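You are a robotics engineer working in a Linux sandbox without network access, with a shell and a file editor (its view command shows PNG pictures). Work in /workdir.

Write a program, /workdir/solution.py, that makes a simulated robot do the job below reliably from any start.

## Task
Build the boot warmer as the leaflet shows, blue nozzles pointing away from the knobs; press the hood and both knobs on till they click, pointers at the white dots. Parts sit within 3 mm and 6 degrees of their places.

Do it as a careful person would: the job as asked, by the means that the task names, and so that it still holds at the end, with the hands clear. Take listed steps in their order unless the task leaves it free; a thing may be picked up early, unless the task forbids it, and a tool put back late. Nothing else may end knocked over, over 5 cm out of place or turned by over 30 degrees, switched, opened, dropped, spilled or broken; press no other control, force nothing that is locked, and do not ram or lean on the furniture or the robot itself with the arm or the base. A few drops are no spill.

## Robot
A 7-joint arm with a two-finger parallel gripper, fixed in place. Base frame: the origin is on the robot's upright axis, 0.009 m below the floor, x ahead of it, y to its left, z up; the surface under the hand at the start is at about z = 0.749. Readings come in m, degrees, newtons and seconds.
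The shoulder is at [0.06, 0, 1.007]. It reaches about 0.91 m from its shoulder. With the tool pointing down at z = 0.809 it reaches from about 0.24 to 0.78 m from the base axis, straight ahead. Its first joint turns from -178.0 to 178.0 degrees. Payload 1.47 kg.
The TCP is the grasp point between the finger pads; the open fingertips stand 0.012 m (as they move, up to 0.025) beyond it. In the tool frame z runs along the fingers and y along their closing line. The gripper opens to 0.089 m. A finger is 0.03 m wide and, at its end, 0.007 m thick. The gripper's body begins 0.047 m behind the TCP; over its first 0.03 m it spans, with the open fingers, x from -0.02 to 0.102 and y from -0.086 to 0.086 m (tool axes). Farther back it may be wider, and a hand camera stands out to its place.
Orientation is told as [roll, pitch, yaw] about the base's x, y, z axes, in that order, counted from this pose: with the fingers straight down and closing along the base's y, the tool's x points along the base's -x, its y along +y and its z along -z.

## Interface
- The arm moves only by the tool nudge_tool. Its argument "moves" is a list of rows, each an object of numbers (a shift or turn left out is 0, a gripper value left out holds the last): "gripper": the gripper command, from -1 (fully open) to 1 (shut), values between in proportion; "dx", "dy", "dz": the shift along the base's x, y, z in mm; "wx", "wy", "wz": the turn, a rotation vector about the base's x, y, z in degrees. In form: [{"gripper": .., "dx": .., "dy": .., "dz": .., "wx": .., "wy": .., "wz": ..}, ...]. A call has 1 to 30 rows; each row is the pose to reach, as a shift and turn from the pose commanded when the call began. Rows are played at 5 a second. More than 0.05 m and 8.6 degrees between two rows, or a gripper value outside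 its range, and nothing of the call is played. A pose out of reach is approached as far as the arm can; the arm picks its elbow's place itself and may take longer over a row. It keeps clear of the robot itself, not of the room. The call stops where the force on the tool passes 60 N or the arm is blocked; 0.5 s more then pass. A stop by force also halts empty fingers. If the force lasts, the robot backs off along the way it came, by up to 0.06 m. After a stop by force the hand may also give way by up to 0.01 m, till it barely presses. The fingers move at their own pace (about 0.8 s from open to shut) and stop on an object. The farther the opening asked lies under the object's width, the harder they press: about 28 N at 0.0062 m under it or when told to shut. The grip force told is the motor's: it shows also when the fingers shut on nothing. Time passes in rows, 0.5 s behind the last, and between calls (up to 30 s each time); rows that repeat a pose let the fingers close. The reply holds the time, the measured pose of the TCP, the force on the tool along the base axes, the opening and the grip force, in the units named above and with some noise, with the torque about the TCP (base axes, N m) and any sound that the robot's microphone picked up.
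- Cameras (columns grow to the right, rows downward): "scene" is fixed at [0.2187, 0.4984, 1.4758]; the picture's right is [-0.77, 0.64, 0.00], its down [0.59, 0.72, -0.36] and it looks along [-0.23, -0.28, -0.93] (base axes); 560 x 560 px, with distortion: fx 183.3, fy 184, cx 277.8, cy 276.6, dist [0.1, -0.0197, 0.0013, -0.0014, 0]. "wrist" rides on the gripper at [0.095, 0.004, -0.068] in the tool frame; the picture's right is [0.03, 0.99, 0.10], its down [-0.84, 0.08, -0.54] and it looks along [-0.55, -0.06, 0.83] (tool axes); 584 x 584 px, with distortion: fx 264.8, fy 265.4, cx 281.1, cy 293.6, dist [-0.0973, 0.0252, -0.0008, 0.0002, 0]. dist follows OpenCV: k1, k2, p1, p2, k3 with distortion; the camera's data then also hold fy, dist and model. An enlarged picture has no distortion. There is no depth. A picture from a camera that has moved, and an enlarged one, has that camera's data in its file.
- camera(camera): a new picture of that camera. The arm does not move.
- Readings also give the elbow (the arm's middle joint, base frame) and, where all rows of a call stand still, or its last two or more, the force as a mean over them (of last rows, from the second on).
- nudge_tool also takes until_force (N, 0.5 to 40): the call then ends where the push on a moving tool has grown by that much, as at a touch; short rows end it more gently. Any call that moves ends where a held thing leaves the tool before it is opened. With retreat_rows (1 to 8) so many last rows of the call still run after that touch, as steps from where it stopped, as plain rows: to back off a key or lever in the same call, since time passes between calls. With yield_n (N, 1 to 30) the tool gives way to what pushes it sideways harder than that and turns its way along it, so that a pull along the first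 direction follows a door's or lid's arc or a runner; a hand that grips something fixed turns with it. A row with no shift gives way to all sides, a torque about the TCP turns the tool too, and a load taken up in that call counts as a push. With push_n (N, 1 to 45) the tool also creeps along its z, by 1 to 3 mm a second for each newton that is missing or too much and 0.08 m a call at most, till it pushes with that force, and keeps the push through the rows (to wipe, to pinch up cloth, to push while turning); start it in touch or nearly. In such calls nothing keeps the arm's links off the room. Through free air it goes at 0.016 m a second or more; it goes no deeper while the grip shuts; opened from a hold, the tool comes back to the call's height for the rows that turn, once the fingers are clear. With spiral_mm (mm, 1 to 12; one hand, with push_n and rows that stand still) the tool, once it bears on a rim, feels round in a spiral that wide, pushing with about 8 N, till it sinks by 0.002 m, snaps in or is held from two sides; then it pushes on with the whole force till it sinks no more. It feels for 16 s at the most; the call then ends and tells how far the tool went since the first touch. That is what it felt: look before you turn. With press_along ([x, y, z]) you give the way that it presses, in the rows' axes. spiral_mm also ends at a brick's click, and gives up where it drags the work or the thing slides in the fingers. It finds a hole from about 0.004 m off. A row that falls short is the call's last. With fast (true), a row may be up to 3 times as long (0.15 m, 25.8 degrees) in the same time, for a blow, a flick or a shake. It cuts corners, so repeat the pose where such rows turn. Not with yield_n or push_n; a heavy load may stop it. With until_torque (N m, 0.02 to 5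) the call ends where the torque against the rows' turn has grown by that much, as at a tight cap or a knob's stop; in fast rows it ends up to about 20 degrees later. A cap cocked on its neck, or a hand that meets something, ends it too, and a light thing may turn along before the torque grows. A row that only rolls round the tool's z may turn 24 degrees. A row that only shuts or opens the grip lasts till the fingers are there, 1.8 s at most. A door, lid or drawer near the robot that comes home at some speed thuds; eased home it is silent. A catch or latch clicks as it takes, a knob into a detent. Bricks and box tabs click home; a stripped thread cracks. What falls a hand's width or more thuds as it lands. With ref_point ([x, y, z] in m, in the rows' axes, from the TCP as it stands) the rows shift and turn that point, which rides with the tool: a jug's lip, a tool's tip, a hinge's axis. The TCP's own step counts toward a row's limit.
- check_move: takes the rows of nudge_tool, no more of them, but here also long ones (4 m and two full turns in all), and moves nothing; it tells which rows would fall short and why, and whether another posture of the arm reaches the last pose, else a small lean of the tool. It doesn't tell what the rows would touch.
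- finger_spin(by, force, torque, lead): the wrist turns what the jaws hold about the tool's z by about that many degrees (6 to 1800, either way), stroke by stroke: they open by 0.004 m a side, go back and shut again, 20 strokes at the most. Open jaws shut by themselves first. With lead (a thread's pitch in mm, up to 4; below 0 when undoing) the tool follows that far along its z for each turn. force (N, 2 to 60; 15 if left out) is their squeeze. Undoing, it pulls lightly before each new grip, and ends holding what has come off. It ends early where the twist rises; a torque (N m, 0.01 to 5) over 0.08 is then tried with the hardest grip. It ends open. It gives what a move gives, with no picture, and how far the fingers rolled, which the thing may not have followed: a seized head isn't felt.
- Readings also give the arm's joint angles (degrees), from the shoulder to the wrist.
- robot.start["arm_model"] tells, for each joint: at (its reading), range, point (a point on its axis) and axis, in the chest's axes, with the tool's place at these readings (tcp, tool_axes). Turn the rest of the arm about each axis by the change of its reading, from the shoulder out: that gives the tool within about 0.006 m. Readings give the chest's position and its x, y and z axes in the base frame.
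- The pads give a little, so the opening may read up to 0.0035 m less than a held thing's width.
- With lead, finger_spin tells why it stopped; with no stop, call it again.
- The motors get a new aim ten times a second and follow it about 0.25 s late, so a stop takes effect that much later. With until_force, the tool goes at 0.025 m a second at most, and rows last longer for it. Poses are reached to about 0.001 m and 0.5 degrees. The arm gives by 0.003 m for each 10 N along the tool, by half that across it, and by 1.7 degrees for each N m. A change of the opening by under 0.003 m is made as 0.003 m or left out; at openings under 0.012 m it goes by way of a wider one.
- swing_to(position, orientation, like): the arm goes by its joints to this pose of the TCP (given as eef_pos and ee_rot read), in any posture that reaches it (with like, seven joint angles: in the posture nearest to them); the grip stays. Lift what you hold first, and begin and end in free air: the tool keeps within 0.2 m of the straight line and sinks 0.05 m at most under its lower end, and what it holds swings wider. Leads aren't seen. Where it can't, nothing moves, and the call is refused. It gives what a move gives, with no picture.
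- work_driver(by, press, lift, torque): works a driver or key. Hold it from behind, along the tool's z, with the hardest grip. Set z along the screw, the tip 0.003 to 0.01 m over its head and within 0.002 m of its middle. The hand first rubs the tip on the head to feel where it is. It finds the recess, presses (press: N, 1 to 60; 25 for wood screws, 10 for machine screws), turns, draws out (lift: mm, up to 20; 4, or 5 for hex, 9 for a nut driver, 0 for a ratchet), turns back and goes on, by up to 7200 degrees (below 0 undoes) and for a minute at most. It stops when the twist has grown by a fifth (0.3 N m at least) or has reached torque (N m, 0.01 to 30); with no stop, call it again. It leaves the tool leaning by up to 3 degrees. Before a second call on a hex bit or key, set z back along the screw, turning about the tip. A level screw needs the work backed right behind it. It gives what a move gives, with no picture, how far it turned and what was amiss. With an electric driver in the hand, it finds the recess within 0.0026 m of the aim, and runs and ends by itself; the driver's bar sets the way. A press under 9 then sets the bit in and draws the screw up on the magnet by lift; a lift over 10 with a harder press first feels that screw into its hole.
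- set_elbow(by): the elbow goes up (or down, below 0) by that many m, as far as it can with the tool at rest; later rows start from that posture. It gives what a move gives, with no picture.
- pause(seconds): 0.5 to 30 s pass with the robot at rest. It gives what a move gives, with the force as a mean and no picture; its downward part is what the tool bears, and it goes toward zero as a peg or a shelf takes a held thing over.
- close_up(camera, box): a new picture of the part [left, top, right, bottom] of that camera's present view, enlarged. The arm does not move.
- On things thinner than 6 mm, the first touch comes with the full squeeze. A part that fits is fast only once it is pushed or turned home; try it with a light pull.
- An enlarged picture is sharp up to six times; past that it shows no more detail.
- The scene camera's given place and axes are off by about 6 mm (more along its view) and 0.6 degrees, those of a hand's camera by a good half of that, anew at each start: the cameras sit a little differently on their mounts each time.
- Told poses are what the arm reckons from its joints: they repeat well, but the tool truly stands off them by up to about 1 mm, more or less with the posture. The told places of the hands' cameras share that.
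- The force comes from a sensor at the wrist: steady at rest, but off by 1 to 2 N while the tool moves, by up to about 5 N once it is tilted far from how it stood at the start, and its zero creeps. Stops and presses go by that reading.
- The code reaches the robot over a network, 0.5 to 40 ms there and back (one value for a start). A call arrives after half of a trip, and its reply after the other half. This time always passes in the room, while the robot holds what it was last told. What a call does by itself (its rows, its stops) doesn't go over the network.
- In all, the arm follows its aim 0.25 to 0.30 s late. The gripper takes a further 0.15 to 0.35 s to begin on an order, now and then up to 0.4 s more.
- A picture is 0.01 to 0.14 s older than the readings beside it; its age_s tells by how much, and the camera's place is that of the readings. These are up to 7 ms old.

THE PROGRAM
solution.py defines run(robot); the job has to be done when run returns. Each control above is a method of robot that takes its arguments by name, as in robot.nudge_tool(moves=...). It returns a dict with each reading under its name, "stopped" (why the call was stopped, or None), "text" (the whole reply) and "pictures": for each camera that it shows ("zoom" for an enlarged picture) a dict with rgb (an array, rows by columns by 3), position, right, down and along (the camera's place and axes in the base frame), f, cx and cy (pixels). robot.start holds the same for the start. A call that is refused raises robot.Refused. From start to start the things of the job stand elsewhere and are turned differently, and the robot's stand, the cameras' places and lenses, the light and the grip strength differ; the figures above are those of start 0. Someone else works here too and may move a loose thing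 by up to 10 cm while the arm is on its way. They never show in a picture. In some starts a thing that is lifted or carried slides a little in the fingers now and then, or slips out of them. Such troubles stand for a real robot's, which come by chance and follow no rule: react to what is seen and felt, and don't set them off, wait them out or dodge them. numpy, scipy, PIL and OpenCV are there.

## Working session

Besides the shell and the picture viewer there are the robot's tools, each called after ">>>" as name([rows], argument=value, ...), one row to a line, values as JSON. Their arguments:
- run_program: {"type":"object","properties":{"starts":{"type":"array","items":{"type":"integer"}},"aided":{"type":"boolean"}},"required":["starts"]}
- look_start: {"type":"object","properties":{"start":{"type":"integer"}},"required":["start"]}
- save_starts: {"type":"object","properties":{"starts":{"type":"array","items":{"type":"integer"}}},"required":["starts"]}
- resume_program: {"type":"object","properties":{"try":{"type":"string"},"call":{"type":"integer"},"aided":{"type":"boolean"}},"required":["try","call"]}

Start 0 reads:
time_s: 0.0
eef_pos: [-0.0913, 0.4221, 1.0867]
ee_rot: [-0.1, 0.0, 0.0]
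force: [0.0, 0.0, 0.0]
wrist_torque: [0.0, 0.0, 0.0]
opening: 0.0888
gripper_force: 0.0
joint angles: [107.9, -5.8, 1.7, 103.7, 0.2, 82.2, -70.5]
elbow: [0.0521, 0.021, 1.304]
chest position: [0.0002, 0.0, 1.0071]
chest axes: [[1.0, 0.0005, 0.0], [-0.0005, 1.0, 0.0], [0.0, 0.0, 1.0]]
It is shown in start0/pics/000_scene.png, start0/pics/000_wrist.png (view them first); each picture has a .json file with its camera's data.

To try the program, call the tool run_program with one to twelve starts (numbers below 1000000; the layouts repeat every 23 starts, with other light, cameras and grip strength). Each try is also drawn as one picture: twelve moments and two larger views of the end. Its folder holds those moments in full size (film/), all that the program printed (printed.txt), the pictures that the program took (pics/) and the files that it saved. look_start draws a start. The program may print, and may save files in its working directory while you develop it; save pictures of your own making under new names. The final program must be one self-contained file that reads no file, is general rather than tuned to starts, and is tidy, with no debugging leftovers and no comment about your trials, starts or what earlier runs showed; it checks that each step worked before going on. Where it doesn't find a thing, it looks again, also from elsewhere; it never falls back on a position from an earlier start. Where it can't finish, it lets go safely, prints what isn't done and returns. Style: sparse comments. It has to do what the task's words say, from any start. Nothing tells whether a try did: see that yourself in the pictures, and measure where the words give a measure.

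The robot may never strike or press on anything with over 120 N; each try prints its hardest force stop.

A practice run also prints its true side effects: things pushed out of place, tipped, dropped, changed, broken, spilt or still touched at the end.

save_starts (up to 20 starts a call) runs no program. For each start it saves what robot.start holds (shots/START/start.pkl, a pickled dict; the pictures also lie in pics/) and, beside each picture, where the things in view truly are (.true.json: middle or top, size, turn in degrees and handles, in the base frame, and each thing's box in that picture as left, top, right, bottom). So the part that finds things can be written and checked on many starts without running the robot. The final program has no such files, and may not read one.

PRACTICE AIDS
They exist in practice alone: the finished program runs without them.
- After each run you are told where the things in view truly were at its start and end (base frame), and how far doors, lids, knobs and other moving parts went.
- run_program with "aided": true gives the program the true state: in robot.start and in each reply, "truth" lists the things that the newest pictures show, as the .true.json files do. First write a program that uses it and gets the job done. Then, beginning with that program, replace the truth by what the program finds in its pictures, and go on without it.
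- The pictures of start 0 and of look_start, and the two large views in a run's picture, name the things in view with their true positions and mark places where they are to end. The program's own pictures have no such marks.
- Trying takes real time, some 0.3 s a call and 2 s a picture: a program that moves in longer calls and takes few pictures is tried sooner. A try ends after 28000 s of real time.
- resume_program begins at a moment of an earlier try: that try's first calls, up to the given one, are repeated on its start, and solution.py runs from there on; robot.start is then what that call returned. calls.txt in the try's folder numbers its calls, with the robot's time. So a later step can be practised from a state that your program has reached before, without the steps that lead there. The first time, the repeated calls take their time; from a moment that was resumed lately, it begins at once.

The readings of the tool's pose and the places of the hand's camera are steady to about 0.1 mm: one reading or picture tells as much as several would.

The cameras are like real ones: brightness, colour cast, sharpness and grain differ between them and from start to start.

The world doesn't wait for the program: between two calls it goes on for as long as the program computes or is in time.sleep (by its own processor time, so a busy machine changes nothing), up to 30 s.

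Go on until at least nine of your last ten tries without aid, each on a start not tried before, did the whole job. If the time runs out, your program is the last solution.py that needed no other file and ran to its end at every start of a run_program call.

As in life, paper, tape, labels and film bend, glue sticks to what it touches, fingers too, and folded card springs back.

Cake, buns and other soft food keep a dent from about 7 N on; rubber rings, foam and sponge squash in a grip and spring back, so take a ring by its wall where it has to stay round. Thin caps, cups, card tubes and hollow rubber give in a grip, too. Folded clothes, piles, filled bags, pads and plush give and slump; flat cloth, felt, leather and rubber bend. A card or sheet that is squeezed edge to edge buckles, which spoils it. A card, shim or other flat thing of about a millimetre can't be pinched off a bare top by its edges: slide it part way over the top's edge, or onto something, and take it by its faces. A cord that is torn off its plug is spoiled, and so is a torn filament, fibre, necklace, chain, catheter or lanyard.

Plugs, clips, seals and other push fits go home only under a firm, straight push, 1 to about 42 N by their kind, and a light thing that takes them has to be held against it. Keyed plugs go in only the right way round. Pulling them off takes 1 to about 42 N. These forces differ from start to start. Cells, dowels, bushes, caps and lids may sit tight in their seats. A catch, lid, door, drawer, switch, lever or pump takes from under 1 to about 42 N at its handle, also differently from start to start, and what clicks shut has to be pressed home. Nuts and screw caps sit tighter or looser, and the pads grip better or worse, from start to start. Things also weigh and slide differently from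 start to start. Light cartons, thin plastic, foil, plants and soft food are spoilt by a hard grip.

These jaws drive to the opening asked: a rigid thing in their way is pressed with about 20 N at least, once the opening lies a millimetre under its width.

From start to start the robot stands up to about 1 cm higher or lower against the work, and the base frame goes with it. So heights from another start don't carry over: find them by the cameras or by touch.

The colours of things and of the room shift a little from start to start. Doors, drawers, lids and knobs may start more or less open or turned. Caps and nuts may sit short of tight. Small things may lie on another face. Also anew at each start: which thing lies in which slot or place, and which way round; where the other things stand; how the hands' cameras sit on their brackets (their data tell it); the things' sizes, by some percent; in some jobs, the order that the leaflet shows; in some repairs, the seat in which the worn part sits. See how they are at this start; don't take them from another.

```bash
cd /workdir; ls -laR . | head -50; cat start0/pics/*.json; nproc; free -g; python3 -c "import cv2, scipy, numpy; print(cv2.__version__, scipy.__version__, numpy.__version__)"; pip list 2>/dev/null
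```

```text
.:
total 16
drwxr-xr-x  4 agent agent 4096 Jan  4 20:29 .
drwxr-xr-x 22 root  root  4096 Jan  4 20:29 ..
drwxr-xr-x  2 agent agent 4096 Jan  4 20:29 pics
drwxr-xr-x  3 agent agent 4096 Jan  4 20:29 start0

./pics:
total 8
drwxr-xr-x 2 agent agent 4096 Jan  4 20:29 .
drwxr-xr-x 4 agent agent 4096 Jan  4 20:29 ..

./start0:
total 12
drwxr-xr-x 3 agent agent 4096 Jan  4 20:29 .
drwxr-xr-x 4 agent agent 4096 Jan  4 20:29 ..
drwxr-xr-x 2 agent agent 4096 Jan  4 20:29 pics

./start0/pics:
total 1020
drwxr-xr-x 2 agent agent   4096 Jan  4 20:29 .
drwxr-xr-x 3 agent agent   4096 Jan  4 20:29 ..
-rw-r--r-- 1 agent agent    273 Jan  1  1970 000_scene.json
-rw-r--r-- 1 agent agent 508104 Jan  1  1970 000_scene.png
-rw-r--r-- 1 agent agent    279 Jan  1  1970 000_wrist.json
-rw-r--r-- 1 agent agent 515067 Jan  1  1970 000_wrist.png
{"position": [0.2187, 0.4984, 1.4758], "right": [-0.7724, 0.6351, 0.0], "down": [0.5924, 0.7205, -0.3605], "along": [-0.229, -0.2784, -0.9328], "f": 183.3, "cx": 277.8, "cy": 276.6, "fy": 184.0, "dist": [0.1, -0.0197, 0.0013, -0.0014, 0], "model": "radial", "age_s": 0.091}{"position": [-0.1874, 0.4274, 1.1548], "right": [-0.0318, 0.9946, -0.0986], "down": [0.8354, 0.0805, 0.5436], "along": [0.5486, -0.0651, -0.8336], "f": 264.8, "cx": 281.1, "cy": 293.6, "fy": 265.4, "dist": [-0.0973, 0.0252, -0.0008, 0.0002, 0], "model": "radial", "age_s": 0.02}2
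               total        used        free      shared  buff/cache   available
Mem:               3           0           3           0           0           3
Swap:              0           0           0
4.12.0 1.16.1 2.3.5
```

View /workdir/start0/pics/000_scene.png

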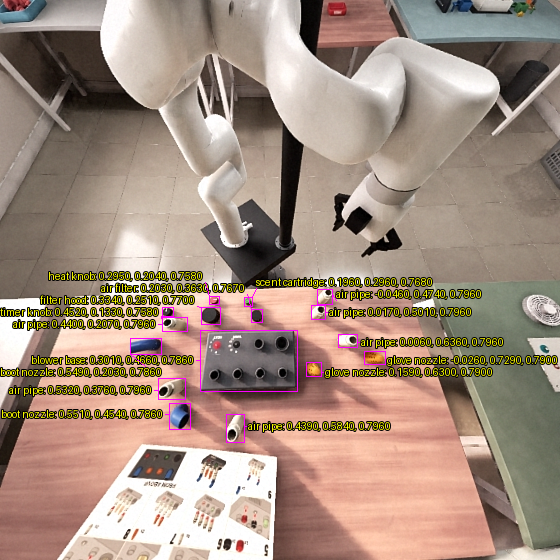

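View /workdir/start0/pics/000_wrist.png

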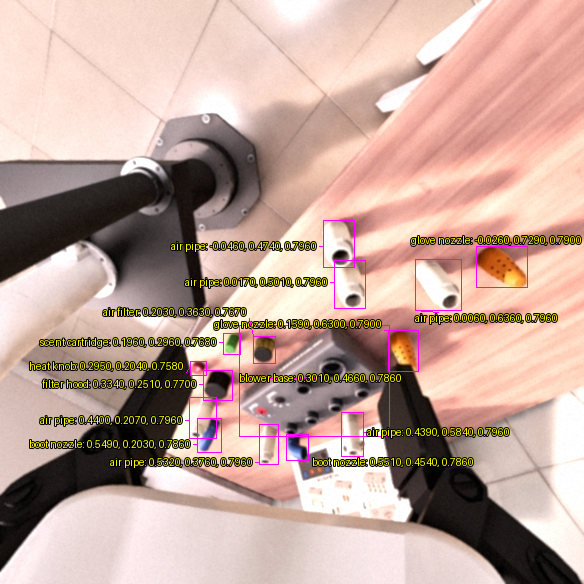

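>>> save_starts(starts=[0,1,2,3,4,5,6,7,8,9,10,11,12,13,14,15,16,17,18,19])

```text
shots/0: start.pkl, pics/000_scene.true.json, pics/000_wrist.true.json
shots/1: start.pkl, pics/000_scene.true.json, pics/000_wrist.true.json
shots/2: start.pkl, pics/000_scene.true.json, pics/000_wrist.true.json
shots/3: start.pkl, pics/000_scene.true.json, pics/000_wrist.true.json
shots/4: start.pkl, pics/000_scene.true.json, pics/000_wrist.true.json
shots/5: start.pkl, pics/000_scene.true.json, pics/000_wrist.true.json
shots/6: start.pkl, pics/000_scene.true.json, pics/000_wrist.true.json
shots/7: start.pkl, pics/000_scene.true.json, pics/000_wrist.true.json
shots/8: start.pkl, pics/000_scene.true.json, pics/000_wrist.true.json
shots/9: start.pkl, pics/000_scene.true.json, pics/000_wrist.true.json
shots/10: start.pkl, pics/000_scene.true.json, pics/000_wrist.true.json
shots/11: start.pkl, pics/000_scene.true.json, pics/000_wrist.true.json
shots/12: start.pkl, pics/000_scene.true.json, pics/000_wrist.true.json
shots/13: start.pkl, pics/000_scene.true.json, pics/000_wrist.true.json
shots/14: start.pkl, pics/000_scene.true.json, pics/000_wrist.true.json
shots/15: start.pkl, pics/000_scene.true.json, pics/000_wrist.true.json
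shots/16: start.pkl, pics/000_scene.true.json, pics/000_wrist.true.json
shots/17: start.pkl, pics/000_scene.true.json, pics/000_wrist.true.json
shots/18: start.pkl, pics/000_scene.true.json, pics/000_wrist.true.json
shots/19: start.pkl, pics/000_scene.true.json, pics/000_wrist.true.json
```

>>> look_start(start=1)

```text
time_s: 0.0
eef_pos: [0.4042, -0.0449, 1.0321]
ee_rot: [0.0, -0.1, 0.0]
force: [0.0, 0.0, 0.0]
wrist_torque: [0.0, 0.0, 0.0]
opening: 0.0889
gripper_force: 0.1
joint angles: [-85.9, -55.4, 51.9, 127.4, 40.5, 93.3, 132.8]
elbow: [0.085, 0.2251, 1.2002]
chest position: [0.0, 0.0, 1.007]
chest axes: [[1.0, -0.0002, 0.0], [0.0002, 1.0, 0.0], [0.0, 0.0, 1.0]]
pictures: runs/002_start1/pics/000_scene.png, runs/002_start1/pics/000_wrist.png
```

```bash
cd /workdir; cat shots/0/pics/000_scene.true.json; echo; python3 -c "
import pickle
d=pickle.load(open('shots/0/start.pkl','rb'))
for k,v in d.items():
    if k=='pictures':
        for c,p in v.items(): print(c,{a:(b if a!='rgb' else b.shape) for a,b in p.items()})
    else: print(k,v)
"
```

```text
{"time_s": 0.0, "things": [{"name": "blower base", "centre": [0.301, 0.466, 0.786], "size": [0.303, 0.171, 0.075], "yaw": -38.0, "tilt": 0, "foot_top_z": [0.749, 0.824], "box": [200, 330, 297, 391]}, {"name": "air pipe", "centre": [-0.046, 0.474, 0.796], "size": [0.038, 0.038, 0.094], "yaw": 134.0, "tilt": 0, "foot_top_z": [0.749, 0.843], "box": [317, 289, 332, 304]}, {"name": "air pipe", "centre": [0.006, 0.636, 0.796], "size": [0.038, 0.038, 0.094], "yaw": -84.0, "tilt": 0, "foot_top_z": [0.749, 0.843], "box": [338, 334, 357, 347]}, {"name": "air pipe", "centre": [0.017, 0.501, 0.796], "size": [0.038, 0.038, 0.094], "yaw": -49.0, "tilt": 0, "foot_top_z": [0.749, 0.843], "box": [311, 305, 325, 319]}, {"name": "air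 pipe", "centre": [0.532, 0.376, 0.796], "size": [0.038, 0.038, 0.094], "yaw": -24.0, "tilt": 0, "foot_top_z": [0.749, 0.843], "box": [158, 378, 185, 399]}, {"name": "air pipe", "centre": [0.439, 0.584, 0.796], "size": [0.038, 0.038, 0.094], "yaw": -30.0, "tilt": 0, "foot_top_z": [0.749, 0.843], "box": [226, 414, 244, 442]}, {"name": "air pipe", "centre": [0.44, 0.207, 0.796], "size": [0.038, 0.038, 0.094], "yaw": 118.0, "tilt": 0, "foot_top_z": [0.749, 0.843], "box": [162, 317, 187, 331]}, {"name": "glove nozzle", "centre": [-0.026, 0.729, 0.79], "size": [0.038, 0.038, 0.082], "yaw": 0.0, "tilt": 0, "foot_top_z": [0.749, 0.831], "box": [364, 351, 385, 364]}, {"name": "boot nozzle", "centre": [0.551, 0.454, 0.786], "size": [0.038, 0.061, 0.074], "yaw": 34.0, "tilt": 0, "foot_top_z": [0.749, 0.823], "box": [169, 403, 190, 429]}, {"name": "glove nozzle", "centre": [0.159, 0.63, 0.79], "size": [0.038, 0.038, 0.082], "yaw": -46.0, "tilt": 0, "foot_top_z": [0.749, 0.831], "box": [306, 362, 321, 376]}, {"name": "boot nozzle", "centre": [0.549, 0.203, 0.786], "size": [0.038, 0.061, 0.074], "yaw": -116.0, "tilt": 0, "foot_top_z": [0.749, 0.823], "box": [130, 338, 161, 354]}, {"name": "air filter", "centre": [0.203, 0.363, 0.767], "size": [0.04, 0.04, 0.036], "yaw": -1.0, "tilt": 0, "foot_top_z": [0.749, 0.785], "box": [251, 309, 262, 322]}, {"name": "scent cartridge", "centre": [0.196, 0.296, 0.768], "size": [0.024, 0.024, 0.038], "yaw": 86.0, "tilt": 0, "foot_top_z": [0.749, 0.787], "box": [244, 297, 252, 306]}, {"name": "filter hood", "centre": [0.334, 0.251, 0.77], "size": [0.056, 0.056, 0.042], "yaw": -168.0, "tilt": 0, "foot_top_z": [0.749, 0.791], "box": [201, 307, 220, 324]}, {"name": "timer knob", "centre": [0.452, 0.133, 0.758], "size": [0.03, 0.03, 0.018], "yaw": 141.0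, "tilt": 0, "foot_top_z": [0.749, 0.767], "box": [162, 307, 173, 316]}, {"name": "heat knob", "centre": [0.295, 0.204, 0.758], "size": [0.03, 0.03, 0.018], "yaw": 57.0, "tilt": 0, "foot_top_z": [0.749, 0.767], "box": [209, 296, 219, 304]}]}
stopped None
text time_s: 0.0
eef_pos: [-0.0913, 0.4221, 1.0867]
ee_rot: [-0.1, 0.0, 0.0]
force: [0.0, 0.0, 0.0]
wrist_torque: [0.0, 0.0, 0.0]
opening: 0.0888
gripper_force: 0.0
joint angles: [107.9, -5.8, 1.7, 103.7, 0.2, 82.2, -70.5]
elbow: [0.0521, 0.021, 1.304]
chest position: [0.0002, 0.0, 1.0071]
chest axes: [[1.0, 0.0005, 0.0], [-0.0005, 1.0, 0.0], [0.0, 0.0, 1.0]]
time_s 0.0
eef_pos [-0.0913, 0.4221, 1.0867]
ee_rot [-0.1, 0.0, 0.0]
force [0.0, 0.0, 0.0]
wrist_torque [0.0, 0.0, 0.0]
opening 0.0888
gripper_force 0.0
joint angles [107.9, -5.8, 1.7, 103.7, 0.2, 82.2, -70.5]
elbow [0.0521, 0.021, 1.304]
chest position [0.0002, 0.0, 1.0071]
chest axes [[1.0, 0.0005, 0.0], [-0.0005, 1.0, 0.0], [0.0, 0.0, 1.0]]
scene {'position': array([0.2187, 0.4984, 1.4758]), 'right': array([-0.7724,  0.6351,  0.    ]), 'down': array([ 0.5924,  0.7205, -0.3605]), 'along': array([-0.229 , -0.2784, -0.9328]), 'f': 183.3, 'cx': 277.8, 'cy': 276.6, 'fy': 184.0, 'dist': array([ 0.1   , -0.0197,  0.0013, -0.0014,  0.    ]), 'model': 'radial', 'age_s': 0.091, 'rgb': (560, 560, 3)}
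wrist {'position': array([-0.1874,  0.4274,  1.1548]), 'right': array([-0.0318,  0.9946, -0.0986]), 'down': array([0.8354, 0.0805, 0.5436]), 'along': array([ 0.5486, -0.0651, -0.8336]), 'f': 264.8, 'cx': 281.1, 'cy': 293.6, 'fy': 265.4, 'dist': array([-0.0973,  0.0252, -0.0008,  0.0002,  0.    ]), 'model': 'radial', 'age_s': 0.02, 'rgb': (584, 584, 3)}
arm_model {'at': [107.89, -5.79, 1.7, 103.66, 0.17, 82.18, -70.46], 'range': [[-175.0, 175.0], [-116.0, 118.0], [-175.0, 175.0], [-3.0, 181.0], [-175.0, 175.0], [-95.0, 178.0], [-175.0, 175.0]], 'point': [[0.06, 0.0, 0.0], [0.06, 0.0, 0.0], [0.0691, -0.0281, 0.2915], [0.0516, 0.0211, 0.2968], [-0.0658, 0.3507, 0.3266], [-0.0658, 0.3507, 0.3266], [-0.0912, 0.4222, 0.2295]], 'axis': [[0.0, 0.0, 1.0], [-0.9516, -0.3072, 0.0], [0.031, -0.096, 0.9949], [-0.9422, -0.3351, -0.003], [-0.3316, 0.9334, -0.1371], [-0.9423, -0.3348, -0.0001], [0.0004, -0.0009, -1.0]], 'slides': [False, False, False, False, False, False, False], 'tcp': [-0.0911, 0.4221, 0.0797], 'tool_axes': [[-1.0, -0.0003, -0.0004], [-0.0003, 1.0, -0.0009], [0.0004, -0.0009, -1.0]]}
```

View /workdir/runs/002_start1/pics/000_scene.png

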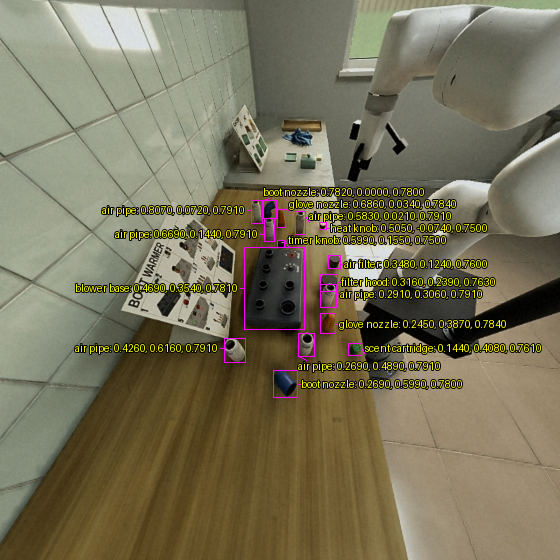

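View /workdir/runs/002_start1/pics/000_wrist.png

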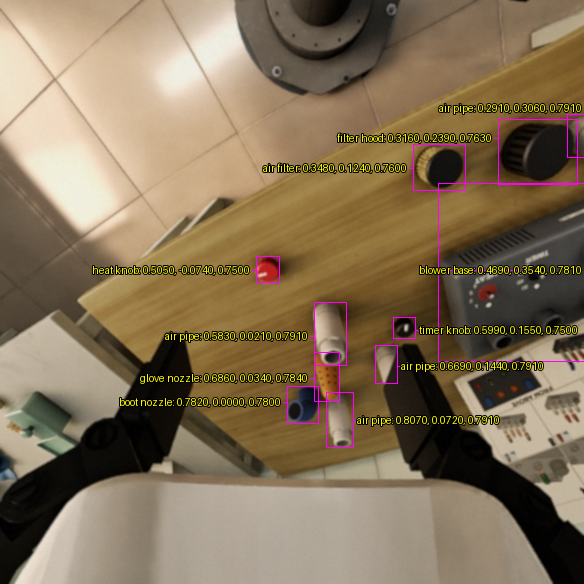

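>>> save_starts(starts=[20,21,22,23,24,25,26,27,28,29,30,31,32,33,34,35,36,37,38,39])

```text
shots/20: start.pkl, pics/000_scene.true.json, pics/000_wrist.true.json
shots/21: start.pkl, pics/000_scene.true.json, pics/000_wrist.true.json
shots/22: start.pkl, pics/000_scene.true.json, pics/000_wrist.true.json
shots/23: start.pkl, pics/000_scene.true.json, pics/000_wrist.true.json
shots/24: start.pkl, pics/000_scene.true.json, pics/000_wrist.true.json
shots/25: start.pkl, pics/000_scene.true.json, pics/000_wrist.true.json
shots/26: start.pkl, pics/000_scene.true.json, pics/000_wrist.true.json
shots/27: start.pkl, pics/000_scene.true.json, pics/000_wrist.true.json
shots/28: start.pkl, pics/000_scene.true.json, pics/000_wrist.true.json
shots/29: start.pkl, pics/000_scene.true.json, pics/000_wrist.true.json
shots/30: start.pkl, pics/000_scene.true.json, pics/000_wrist.true.json
shots/31: start.pkl, pics/000_scene.true.json, pics/000_wrist.true.json
shots/32: start.pkl, pics/000_scene.true.json, pics/000_wrist.true.json
shots/33: start.pkl, pics/000_scene.true.json, pics/000_wrist.true.json
shots/34: start.pkl, pics/000_scene.true.json, pics/000_wrist.true.json
shots/35: start.pkl, pics/000_scene.true.json, pics/000_wrist.true.json
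shots/36: start.pkl, pics/000_scene.true.json, pics/000_wrist.true.json
shots/37: start.pkl, pics/000_scene.true.json, pics/000_wrist.true.json
shots/38: start.pkl, pics/000_scene.true.json, pics/000_wrist.true.json
shots/39: start.pkl, pics/000_scene.true.json, pics/000_wrist.true.json
```

```bash
cd /workdir; mkdir -p dev v; cat > dev/ov.py <<'E'
import pickle, json, numpy as np, cv2
ims=[]
for s in range(20):
    d=pickle.load(open(f'shots/{s}/start.pkl','rb'))
    t=json.load(open(f'shots/{s}/pics/000_scene.true.json'))['things']
    b=[x for x in t if x['name']=='blower base']
    p=d['pictures']['scene']; w=d['pictures']['wrist']
    rs=[np.hypot(*x['centre'][:2]) for x in t]
    print(s,len(t),b and (b[0]['centre'],b[0]['size'],b[0]['yaw'],b[0]['foot_top_z']), 'r %.2f %.2f'%(min(rs),max(rs)), p['position'],p['f'],p['rgb'].shape,w['f'],w['rgb'].shape,d['eef_pos'],d['ee_rot'],[x['name'] for x in t if x['tilt']])
    im=cv2.resize(p['rgb'],(400,400)); cv2.putText(im,str(s),(5,25),0,1,(255,255,0),2); ims.append(im)
M=np.vstack([np.hstack(ims[i*5:i*5+5]) for i in range(4)])
cv2.imwrite('v/ov.jpg',M[...,::-1])
E
python3 dev/ov.py
```

```text
0 16 ([0.301, 0.466, 0.786], [0.303, 0.171, 0.075], -38.0, [0.749, 0.824]) r 0.36 0.73 [0.2187 0.4984 1.4758] 183.3 (560, 560, 3) 264.8 (584, 584, 3) [-0.0913, 0.4221, 1.0867] [-0.1, 0.0, 0.0] []
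1 16 ([0.469, 0.354, 0.781], [0.322, 0.182, 0.079], -60.0, [0.741, 0.82]) r 0.37 0.81 [0.222  0.6471 1.3149] 177.7 (560, 560, 3) 280.7 (584, 584, 3) [0.4042, -0.0449, 1.0321] [0.0, -0.1, 0.0] []
2 16 ([0.531, 0.152, 0.773], [0.292, 0.166, 0.072], -87.0, [0.737, 0.809]) r 0.35 0.78 [0.4011 0.6476 1.4628] 212.7 (560, 560, 3) 231.6 (584, 584, 3) [0.4498, 0.11, 1.0072] [0.0, 0.0, -0.1] []
3 16 ([0.329, 0.524, 0.784], [0.315, 0.178, 0.078], -40.0, [0.745, 0.822]) r 0.42 0.82 [0.3989 0.648  1.4733] 270.2 (560, 560, 3) 233.5 (584, 584, 3) [0.0975, 0.4629, 1.0155] [0.0, 0.0, 0.0] []
4 16 ([0.573, 0.367, 0.781], [0.295, 0.167, 0.073], -68.0, [0.745, 0.817]) r 0.47 0.90 [0.3994 0.6477 1.3107] 233.3 (560, 560, 3) 241.4 (584, 584, 3) [0.176, 0.4183, 1.0136] [0.1, 0.0, 0.0] []
5 16 ([0.561, 0.13, 0.787], [0.307, 0.174, 0.076], -81.0, [0.749, 0.825]) r 0.39 0.89 [0.4018 0.4979 1.3173] 211.8 (560, 560, 3) 282.9 (584, 584, 3) [0.5036, -0.0061, 1.0339] [-0.1, -0.1, 0.0] []
6 16 ([0.548, 0.409, 0.78], [0.287, 0.163, 0.071], 129.0, [0.744, 0.815]) r 0.41 0.78 [0.0535 0.4994 1.3097] 219.6 (560, 560, 3) 311.5 (584, 584, 3) [0.3968, 0.3572, 1.0752] [0.0, 0.0, 0.0] []
7 16 ([0.249, 0.479, 0.786], [0.323, 0.183, 0.08], 79.0, [0.746, 0.826]) r 0.33 0.74 [0.2202 0.6483 1.3196] 211.8 (560, 560, 3) 235.9 (584, 584, 3) [0.1061, 0.3971, 1.0502] [0.0, 0.0, 0.1] []
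8 16 ([0.369, 0.428, 0.773], [0.293, 0.166, 0.072], -45.0, [0.737, 0.809]) r 0.38 0.83 [0.3991 0.6469 1.3026] 219.0 (560, 560, 3) 257.2 (584, 584, 3) [0.2438, 0.3544, 1.0589] [0.0, 0.0, 0.0] []
9 16 ([0.394, 0.513, 0.778], [0.316, 0.179, 0.078], -35.0, [0.739, 0.817]) r 0.44 0.82 [0.2196 0.6489 1.4676] 234.9 (560, 560, 3) 249.1 (584, 584, 3) [0.0538, 0.3987, 1.0755] [-0.1, 0.0, 0.0] []
10 16 ([0.443, 0.392, 0.77], [0.284, 0.161, 0.07], -58.0, [0.735, 0.805]) r 0.38 0.79 [0.0527 0.6475 1.3002] 265.3 (560, 560, 3) 222.8 (584, 584, 3) [0.3611, 0.3226, 1.0299] [0.0, 0.0, -0.1] []
11 16 ([0.358, 0.45, 0.771], [0.314, 0.178, 0.077], -28.0, [0.732, 0.81]) r 0.34 0.75 [0.3984 0.4988 1.4604] 226.1 (560, 560, 3) 249.9 (584, 584, 3) [0.0638, 0.4551, 1.0967] [0.0, 0.0, 0.0] []
12 16 ([0.531, 0.311, 0.766], [0.283, 0.16, 0.07], -63.0, [0.731, 0.8]) r 0.37 0.87 [0.3996 0.6472 1.2952] 188.7 (560, 560, 3) 250.6 (584, 584, 3) [0.2899, 0.4368, 1.0734] [0.0, -0.1, 0.0] []
13 16 ([0.435, 0.326, 0.779], [0.295, 0.167, 0.073], 111.0, [0.743, 0.816]) r 0.37 0.76 [0.0529 0.6483 1.4694] 264.8 (560, 560, 3) 325.2 (584, 584, 3) [0.3847, 0.0578, 1.0554] [0.0, 0.0, -0.1] []
14 16 ([0.435, -0.461, 0.785], [0.294, 0.166, 0.072], -139.0, [0.749, 0.821]) r 0.35 0.88 [ 0.0528 -0.6487  1.4749] 222.0 (560, 560, 3) 236.2 (584, 584, 3) [0.4789, -0.1807, 1.089] [0.0, 0.0, 0.0] []
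15 16 ([0.466, 0.325, 0.779], [0.322, 0.183, 0.079], -57.0, [0.739, 0.819]) r 0.37 0.77 [0.3995 0.4994 1.4724] 225.6 (560, 560, 3) 218.1 (584, 584, 3) [0.2597, 0.4616, 1.091] [0.0, 0.0, -0.2] []
16 16 ([0.524, -0.033, 0.77], [0.292, 0.165, 0.072], -93.0, [0.734, 0.806]) r 0.32 0.80 [ 0.4016 -0.4969  1.46  ] 251.9 (560, 560, 3) 263.6 (584, 584, 3) [0.4423, 0.2994, 1.0277] [0.0, 0.0, 0.0] []
17 16 ([0.365, 0.468, 0.78], [0.313, 0.178, 0.077], -39.0, [0.741, 0.819]) r 0.36 0.79 [0.2198 0.4985 1.4694] 214.2 (560, 560, 3) 270.8 (584, 584, 3) [0.1383, 0.3706, 1.1075] [-0.1, 0.0, 0.0] []
18 16 ([0.672, 0.027, 0.787], [0.316, 0.179, 0.078], -85.0, [0.748, 0.826]) r 0.43 0.88 [0.4018 0.496  1.3184] 243.3 (560, 560, 3) 219.3 (584, 584, 3) [0.3891, -0.2207, 1.0948] [0.0, -0.1, 0.1] []
19 16 ([0.51, 0.328, 0.774], [0.313, 0.177, 0.077], -29.0, [0.735, 0.812]) r 0.40 0.78 [0.0529 0.6475 1.4646] 296.5 (560, 560, 3) 248.0 (584, 584, 3) [0.3904, -0.0302, 1.076] [0.0, 0.1, 0.0] []
```

View /workdir/v/ov.jpg

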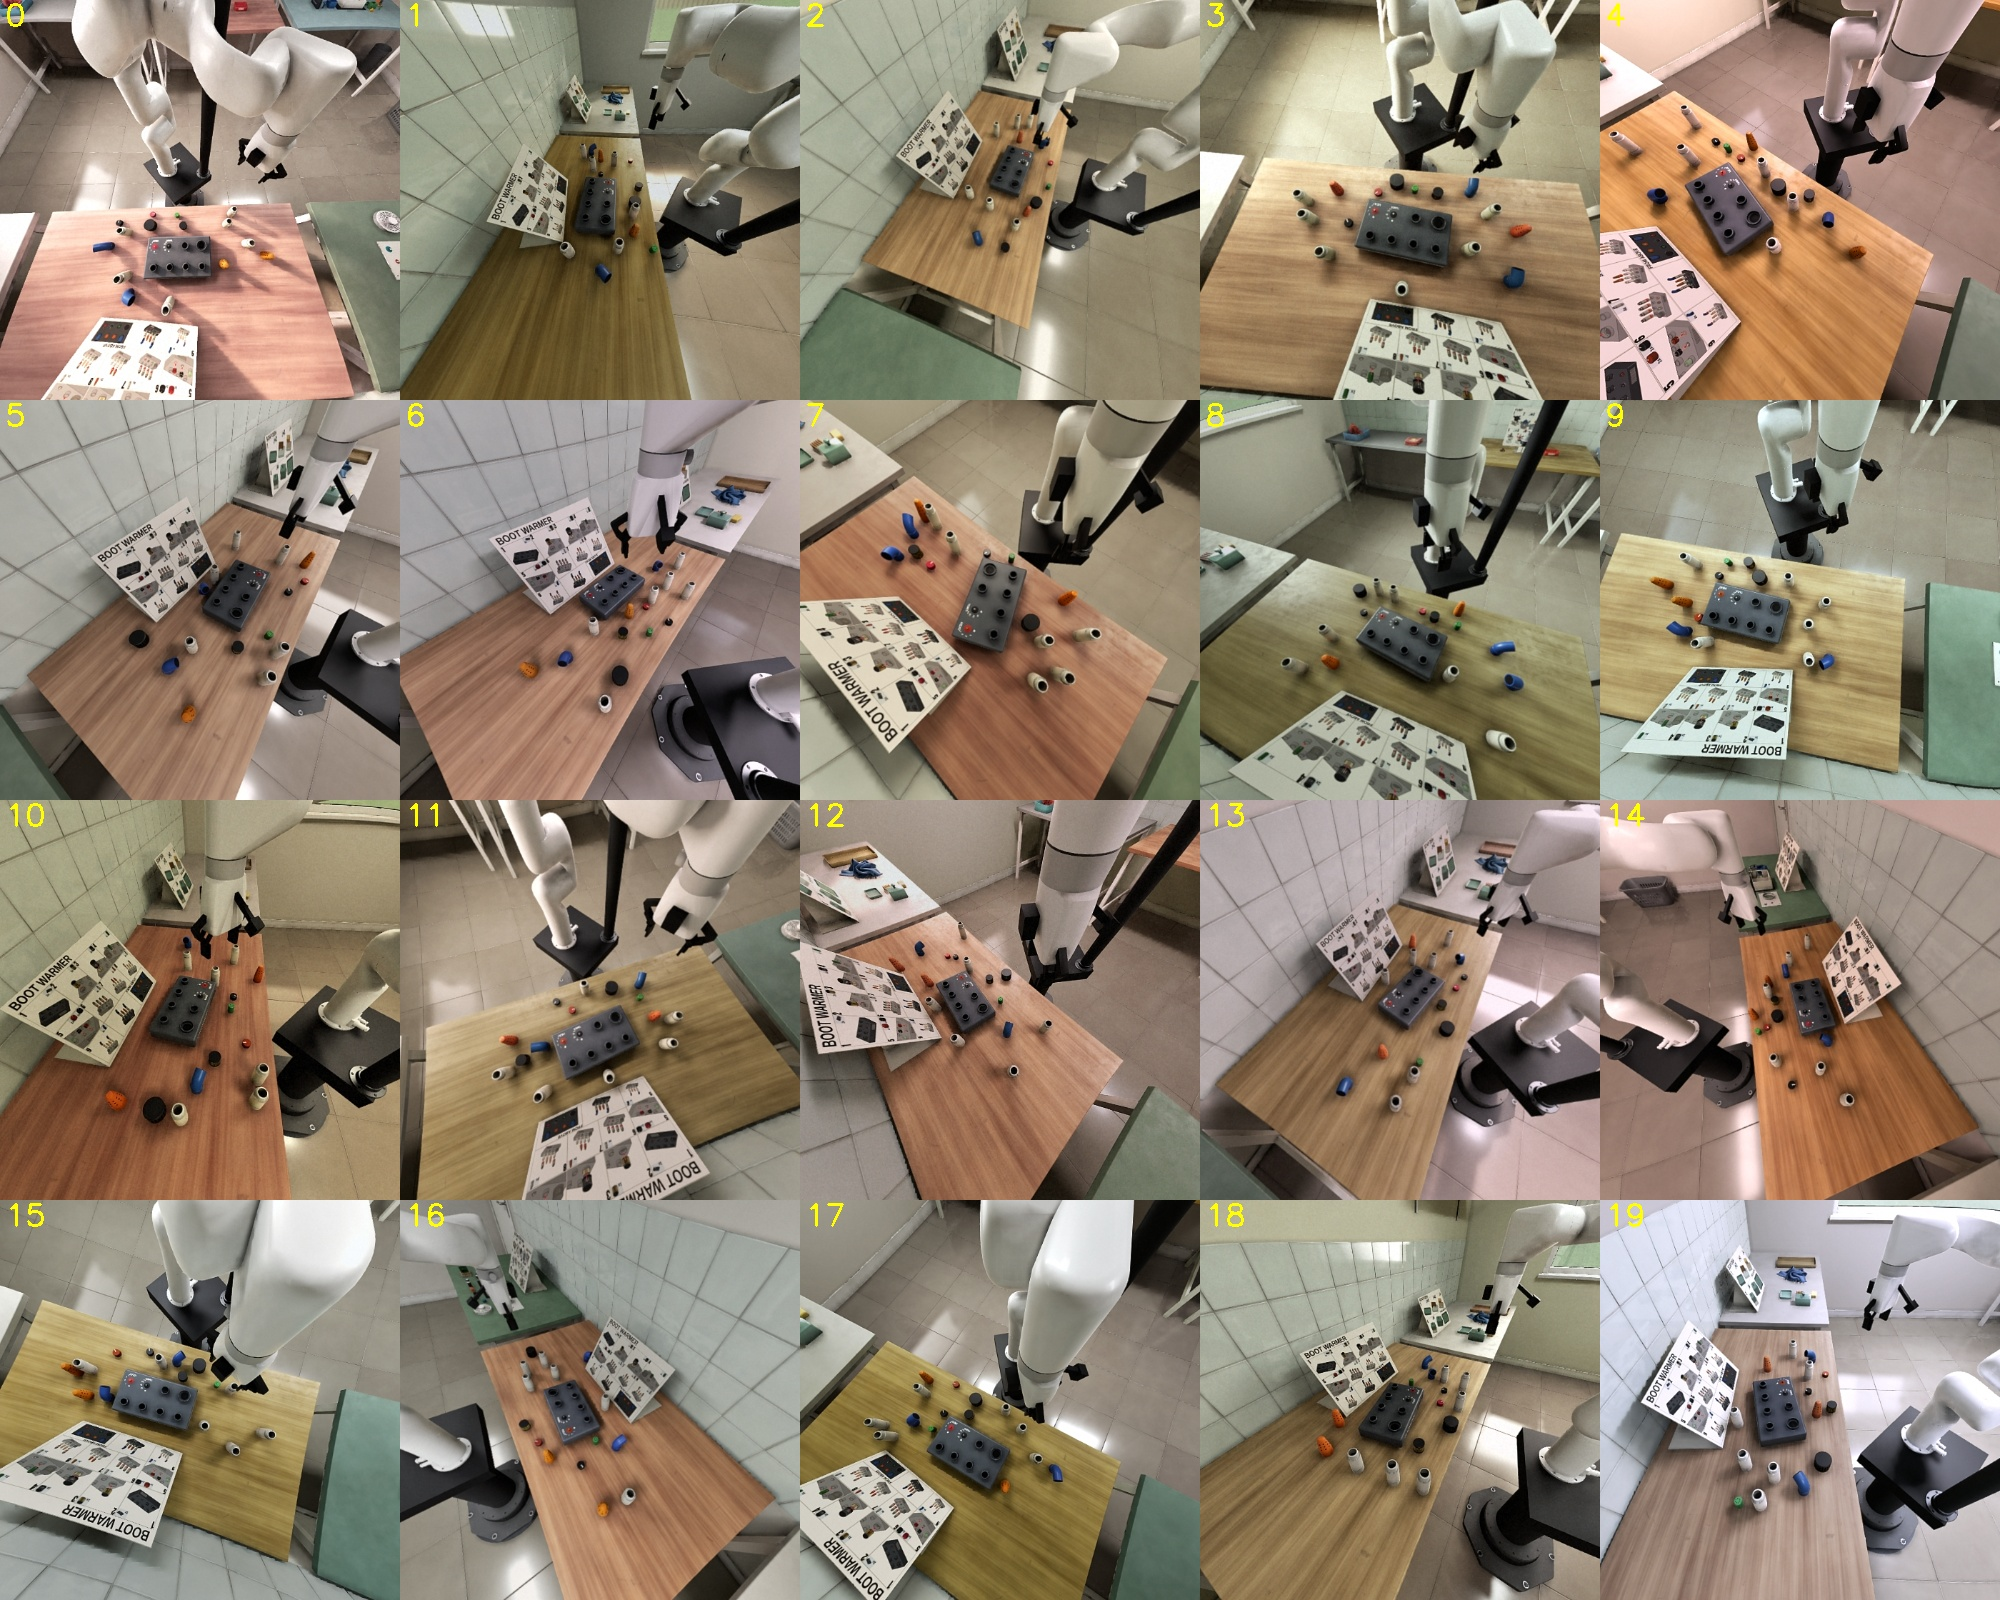

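```bash
cd /workdir; cat > solution.py <<'E'
import numpy as np, cv2, pickle
def run(robot):
    print(robot.start.get('truth'))
    for i,b in enumerate([[120,130,310,320],[130,140,230,240],[200,140,300,240],[160,215,260,315],[215,180,315,280],[275,220,385,330]]):
        r=robot.close_up(camera='scene',box=b)
        print(r['text']); print({k:(v if k!='rgb' else v.shape) for k,v in r['pictures']['zoom'].items()})
E
```

```text
(no output)
```

>>> run_program(starts=[5], aided=true)

```text
start 5: the program ran to its end; ended at 0 s after 6 calls; force stops 0; side effects: none; picture: runs/004_start5/film.png
truly, at the start (base frame, m): blower base middle [0.561, 0.13, 0.787], turned -81.0 degrees; air pipe middle [0.311, 0.246, 0.797], turned -21.0 degrees; air pipe middle [0.552, 0.426, 0.797], turned -141.0 degrees; air pipe middle [0.302, 0.348, 0.797], turned -116.0 degrees; air pipe middle [0.749, -0.119, 0.797], turned 170.0 degrees; air pipe middle [0.693, 0.127, 0.797], turned 71.0 degrees; air pipe middle [0.518, -0.172, 0.797], turned -26.0 degrees; glove nozzle middle [0.413, -0.227, 0.791], turned 169.0 degrees; boot nozzle middle [0.56, 0.519, 0.787], turned 146.0 degrees; glove nozzle middle [0.425, 0.574, 0.791], turned 171.0 degrees; boot nozzle middle [0.685, 0.212, 0.787], turned 63.0 degrees; air filter middle [0.424, 0.32, 0.768], turned 92.0 degrees; scent cartridge middle [0.362, 0.208, 0.769], turned 78.0 degrees; filter hood middle [0.721, 0.529, 0.771], turned -177.0 degrees; timer knob middle [0.396, -0.03, 0.759], turned -141.0 degrees; heat knob middle [0.368, -0.131, 0.759], turned 78.0 degrees
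truly, at the end (base frame, m): blower base middle [0.561, 0.13, 0.787], turned -81.0 degrees; air pipe middle [0.311, 0.246, 0.797], turned -21.0 degrees; air pipe middle [0.552, 0.426, 0.797], turned -141.0 degrees; air pipe middle [0.302, 0.348, 0.797], turned -116.0 degrees; air pipe middle [0.749, -0.119, 0.797], turned 170.0 degrees; air pipe middle [0.693, 0.127, 0.797], turned 71.0 degrees; air pipe middle [0.518, -0.172, 0.797], turned -26.0 degrees; glove nozzle middle [0.413, -0.227, 0.791], turned 169.0 degrees; boot nozzle middle [0.56, 0.519, 0.787], turned 146.0 degrees; glove nozzle middle [0.425, 0.574, 0.791], turned 171.0 degrees; boot nozzle middle [0.685, 0.212, 0.787], turned 63.0 degrees; air filter middle [0.424, 0.32, 0.768], turned 92.0 degrees; scent cartridge middle [0.362, 0.208, 0.769], turned 78.0 degrees; filter hood middle [0.721, 0.529, 0.771], turned -177.0 degrees; timer knob middle [0.396, -0.03, 0.759], turned -141.0 degrees; heat knob middle [0.368, -0.131, 0.759], turned 78.0 degrees
424, 0.32, 0.768], 'size': [0.041, 0.041, 0.037], 'yaw': 92.0, 'tilt': 0, 'foot_top_z': [0.749, 0.786]}, {'name': 'scent cartridge', 'centre': [0.362, 0.208, 0.769], 'size': [0.025, 0.025, 0.039], 'yaw': 78.0, 'tilt': 0, 'foot_top_z': [0.749, 0.788]}, {'name': 'filter hood', 'centre': [0.721, 0.529, 0.771], 'size': [0.057, 0.057, 0.043], 'yaw': -177.0, 'tilt': 0, 'foot_top_z': [0.749, 0.793]}, {'name': 'timer knob', 'centre': [0.396, -0.03, 0.759], 'size': [0.031, 0.031, 0.018], 'yaw': -141.0, 'tilt': 0, 'foot_top_z': [0.749, 0.768]}, {'name': 'heat knob', 'centre': [0.368, -0.131, 0.759], 'size': [0.031, 0.031, 0.018], 'yaw': 78.0, 'tilt': 0, 'foot_top_z': [0.749, 0.768]}]
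3.03 times; it has an f, cx and cy of its own
{'position': array([0.4018, 0.4979, 1.3173]), 'right': array([-0.7669, -0.6417,  0.    ]), 'down': array([-0.5633,  0.6732, -0.479 ]), 'along': array([ 0.3074, -0.3673, -0.8778]), 'f': 642.2, 'cx': 512.5, 'cy': 474.1, 'age_s': 0.102, 'rgb': (560, 560, 3)}
5.79 times; it has an f, cx and cy of its own
{'position': array([0.4018, 0.4979, 1.3173]), 'right': array([-0.7669, -0.6417,  0.    ]), 'down': array([-0.5633,  0.6732, -0.479 ]), 'along': array([ 0.3074, -0.3673, -0.8778]), 'f': 1225.6, 'cx': 922.2, 'cy': 848.2, 'age_s': 0.095, 'rgb': (560, 560, 3)}
5.68 times; it has an f, cx and cy of its own
{'position': array([0.4018, 0.4979, 1.3173]), 'right': array([-0.7669, -0.6417,  0.    ]), 'down': array([-0.5633,  0.6732, -0.479 ]), 'along': array([ 0.3074, -0.3673, -0.8778]), 'f': 1202.2, 'cx': 528.8, 'cy': 841.2, 'age_s': 0.102, 'rgb': (560, 560, 3)}
5.67 times; it has an f, cx and cy of its own
{'position': array([0.4018, 0.4979, 1.3173]), 'right': array([-0.7669, -0.6417,  0.    ]), 'down': array([-0.5633,  0.6732, -0.479 ]), 'along': array([ 0.3074, -0.3673, -0.8778]), 'f': 1199.9, 'cx': 749.6, 'cy': 428.2, 'age_s': 0.109, 'rgb': (560, 560, 3)}
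5.64 times; it has an f, cx and cy of its own
{'position': array([0.4018, 0.4979, 1.3173]), 'right': array([-0.7669, -0.6417,  0.    ]), 'down': array([-0.5633,  0.6732, -0.479 ]), 'along': array([ 0.3074, -0.3673, -0.8778]), 'f': 1194.5, 'cx': 444.5, 'cy': 620.9, 'age_s': 0.092, 'rgb': (560, 560, 3)}
5.14 times; it has an f, cx and cy of its own
{'position': array([0.4018, 0.4979, 1.3173]), 'right': array([-0.7669, -0.6417,  0.    ]), 'down': array([-0.5633,  0.6732, -0.479 ]), 'along': array([ 0.3074, -0.3673, -0.8778]), 'f': 1088.3, 'cx': 100.0, 'cy': 363.8, 'age_s': 0.098, 'rgb': (560, 560, 3)}
```

```bash
cd /workdir; ls -R runs/004_start5 | head -50; cat > dev/mont.py <<'E'
import sys, cv2, numpy as np
out, cols, size = sys.argv[1], int(sys.argv[2]), int(sys.argv[3])
ims=[]
for f in sys.argv[4:]:
    im=cv2.imread(f); s=size/max(im.shape[:2]); im=cv2.resize(im,None,fx=s,fy=s,interpolation=cv2.INTER_AREA if s<1 else cv2.INTER_CUBIC)
    c=np.zeros((size,size,3),np.uint8); c[:im.shape[0],:im.shape[1]]=im[:size,:size]
    cv2.putText(c,f.split('/')[-1][:-4],(3,14),0,.45,(0,255,255),1); ims.append(c)
while len(ims)%cols: ims.append(np.zeros_like(ims[0]))
cv2.imwrite(out,np.vstack([np.hstack(ims[i:i+cols]) for i in range(0,len(ims),cols)]))
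E
python3 dev/mont.py v/a.png 3 660 runs/004_start5/pics/*zoom.png
```

```text
runs/004_start5:
calls.txt
film
film.png
pics
printed.txt
solution.py

runs/004_start5/film:
00_0s.png
01_0s.png
02_0s.png
03_0s.png
04_0s.png
05_0s.png
06_0s.png
07_0s.png
08_0s.png
09_0s.png
10_0s.png
11_0s.png

runs/004_start5/pics:
000_scene.json
000_scene.png
000_wrist.json
000_wrist.png
001_zoom.json
001_zoom.png
002_zoom.json
002_zoom.png
003_zoom.json
003_zoom.png
004_zoom.json
004_zoom.png
005_zoom.json
005_zoom.png
006_zoom.json
006_zoom.png
```

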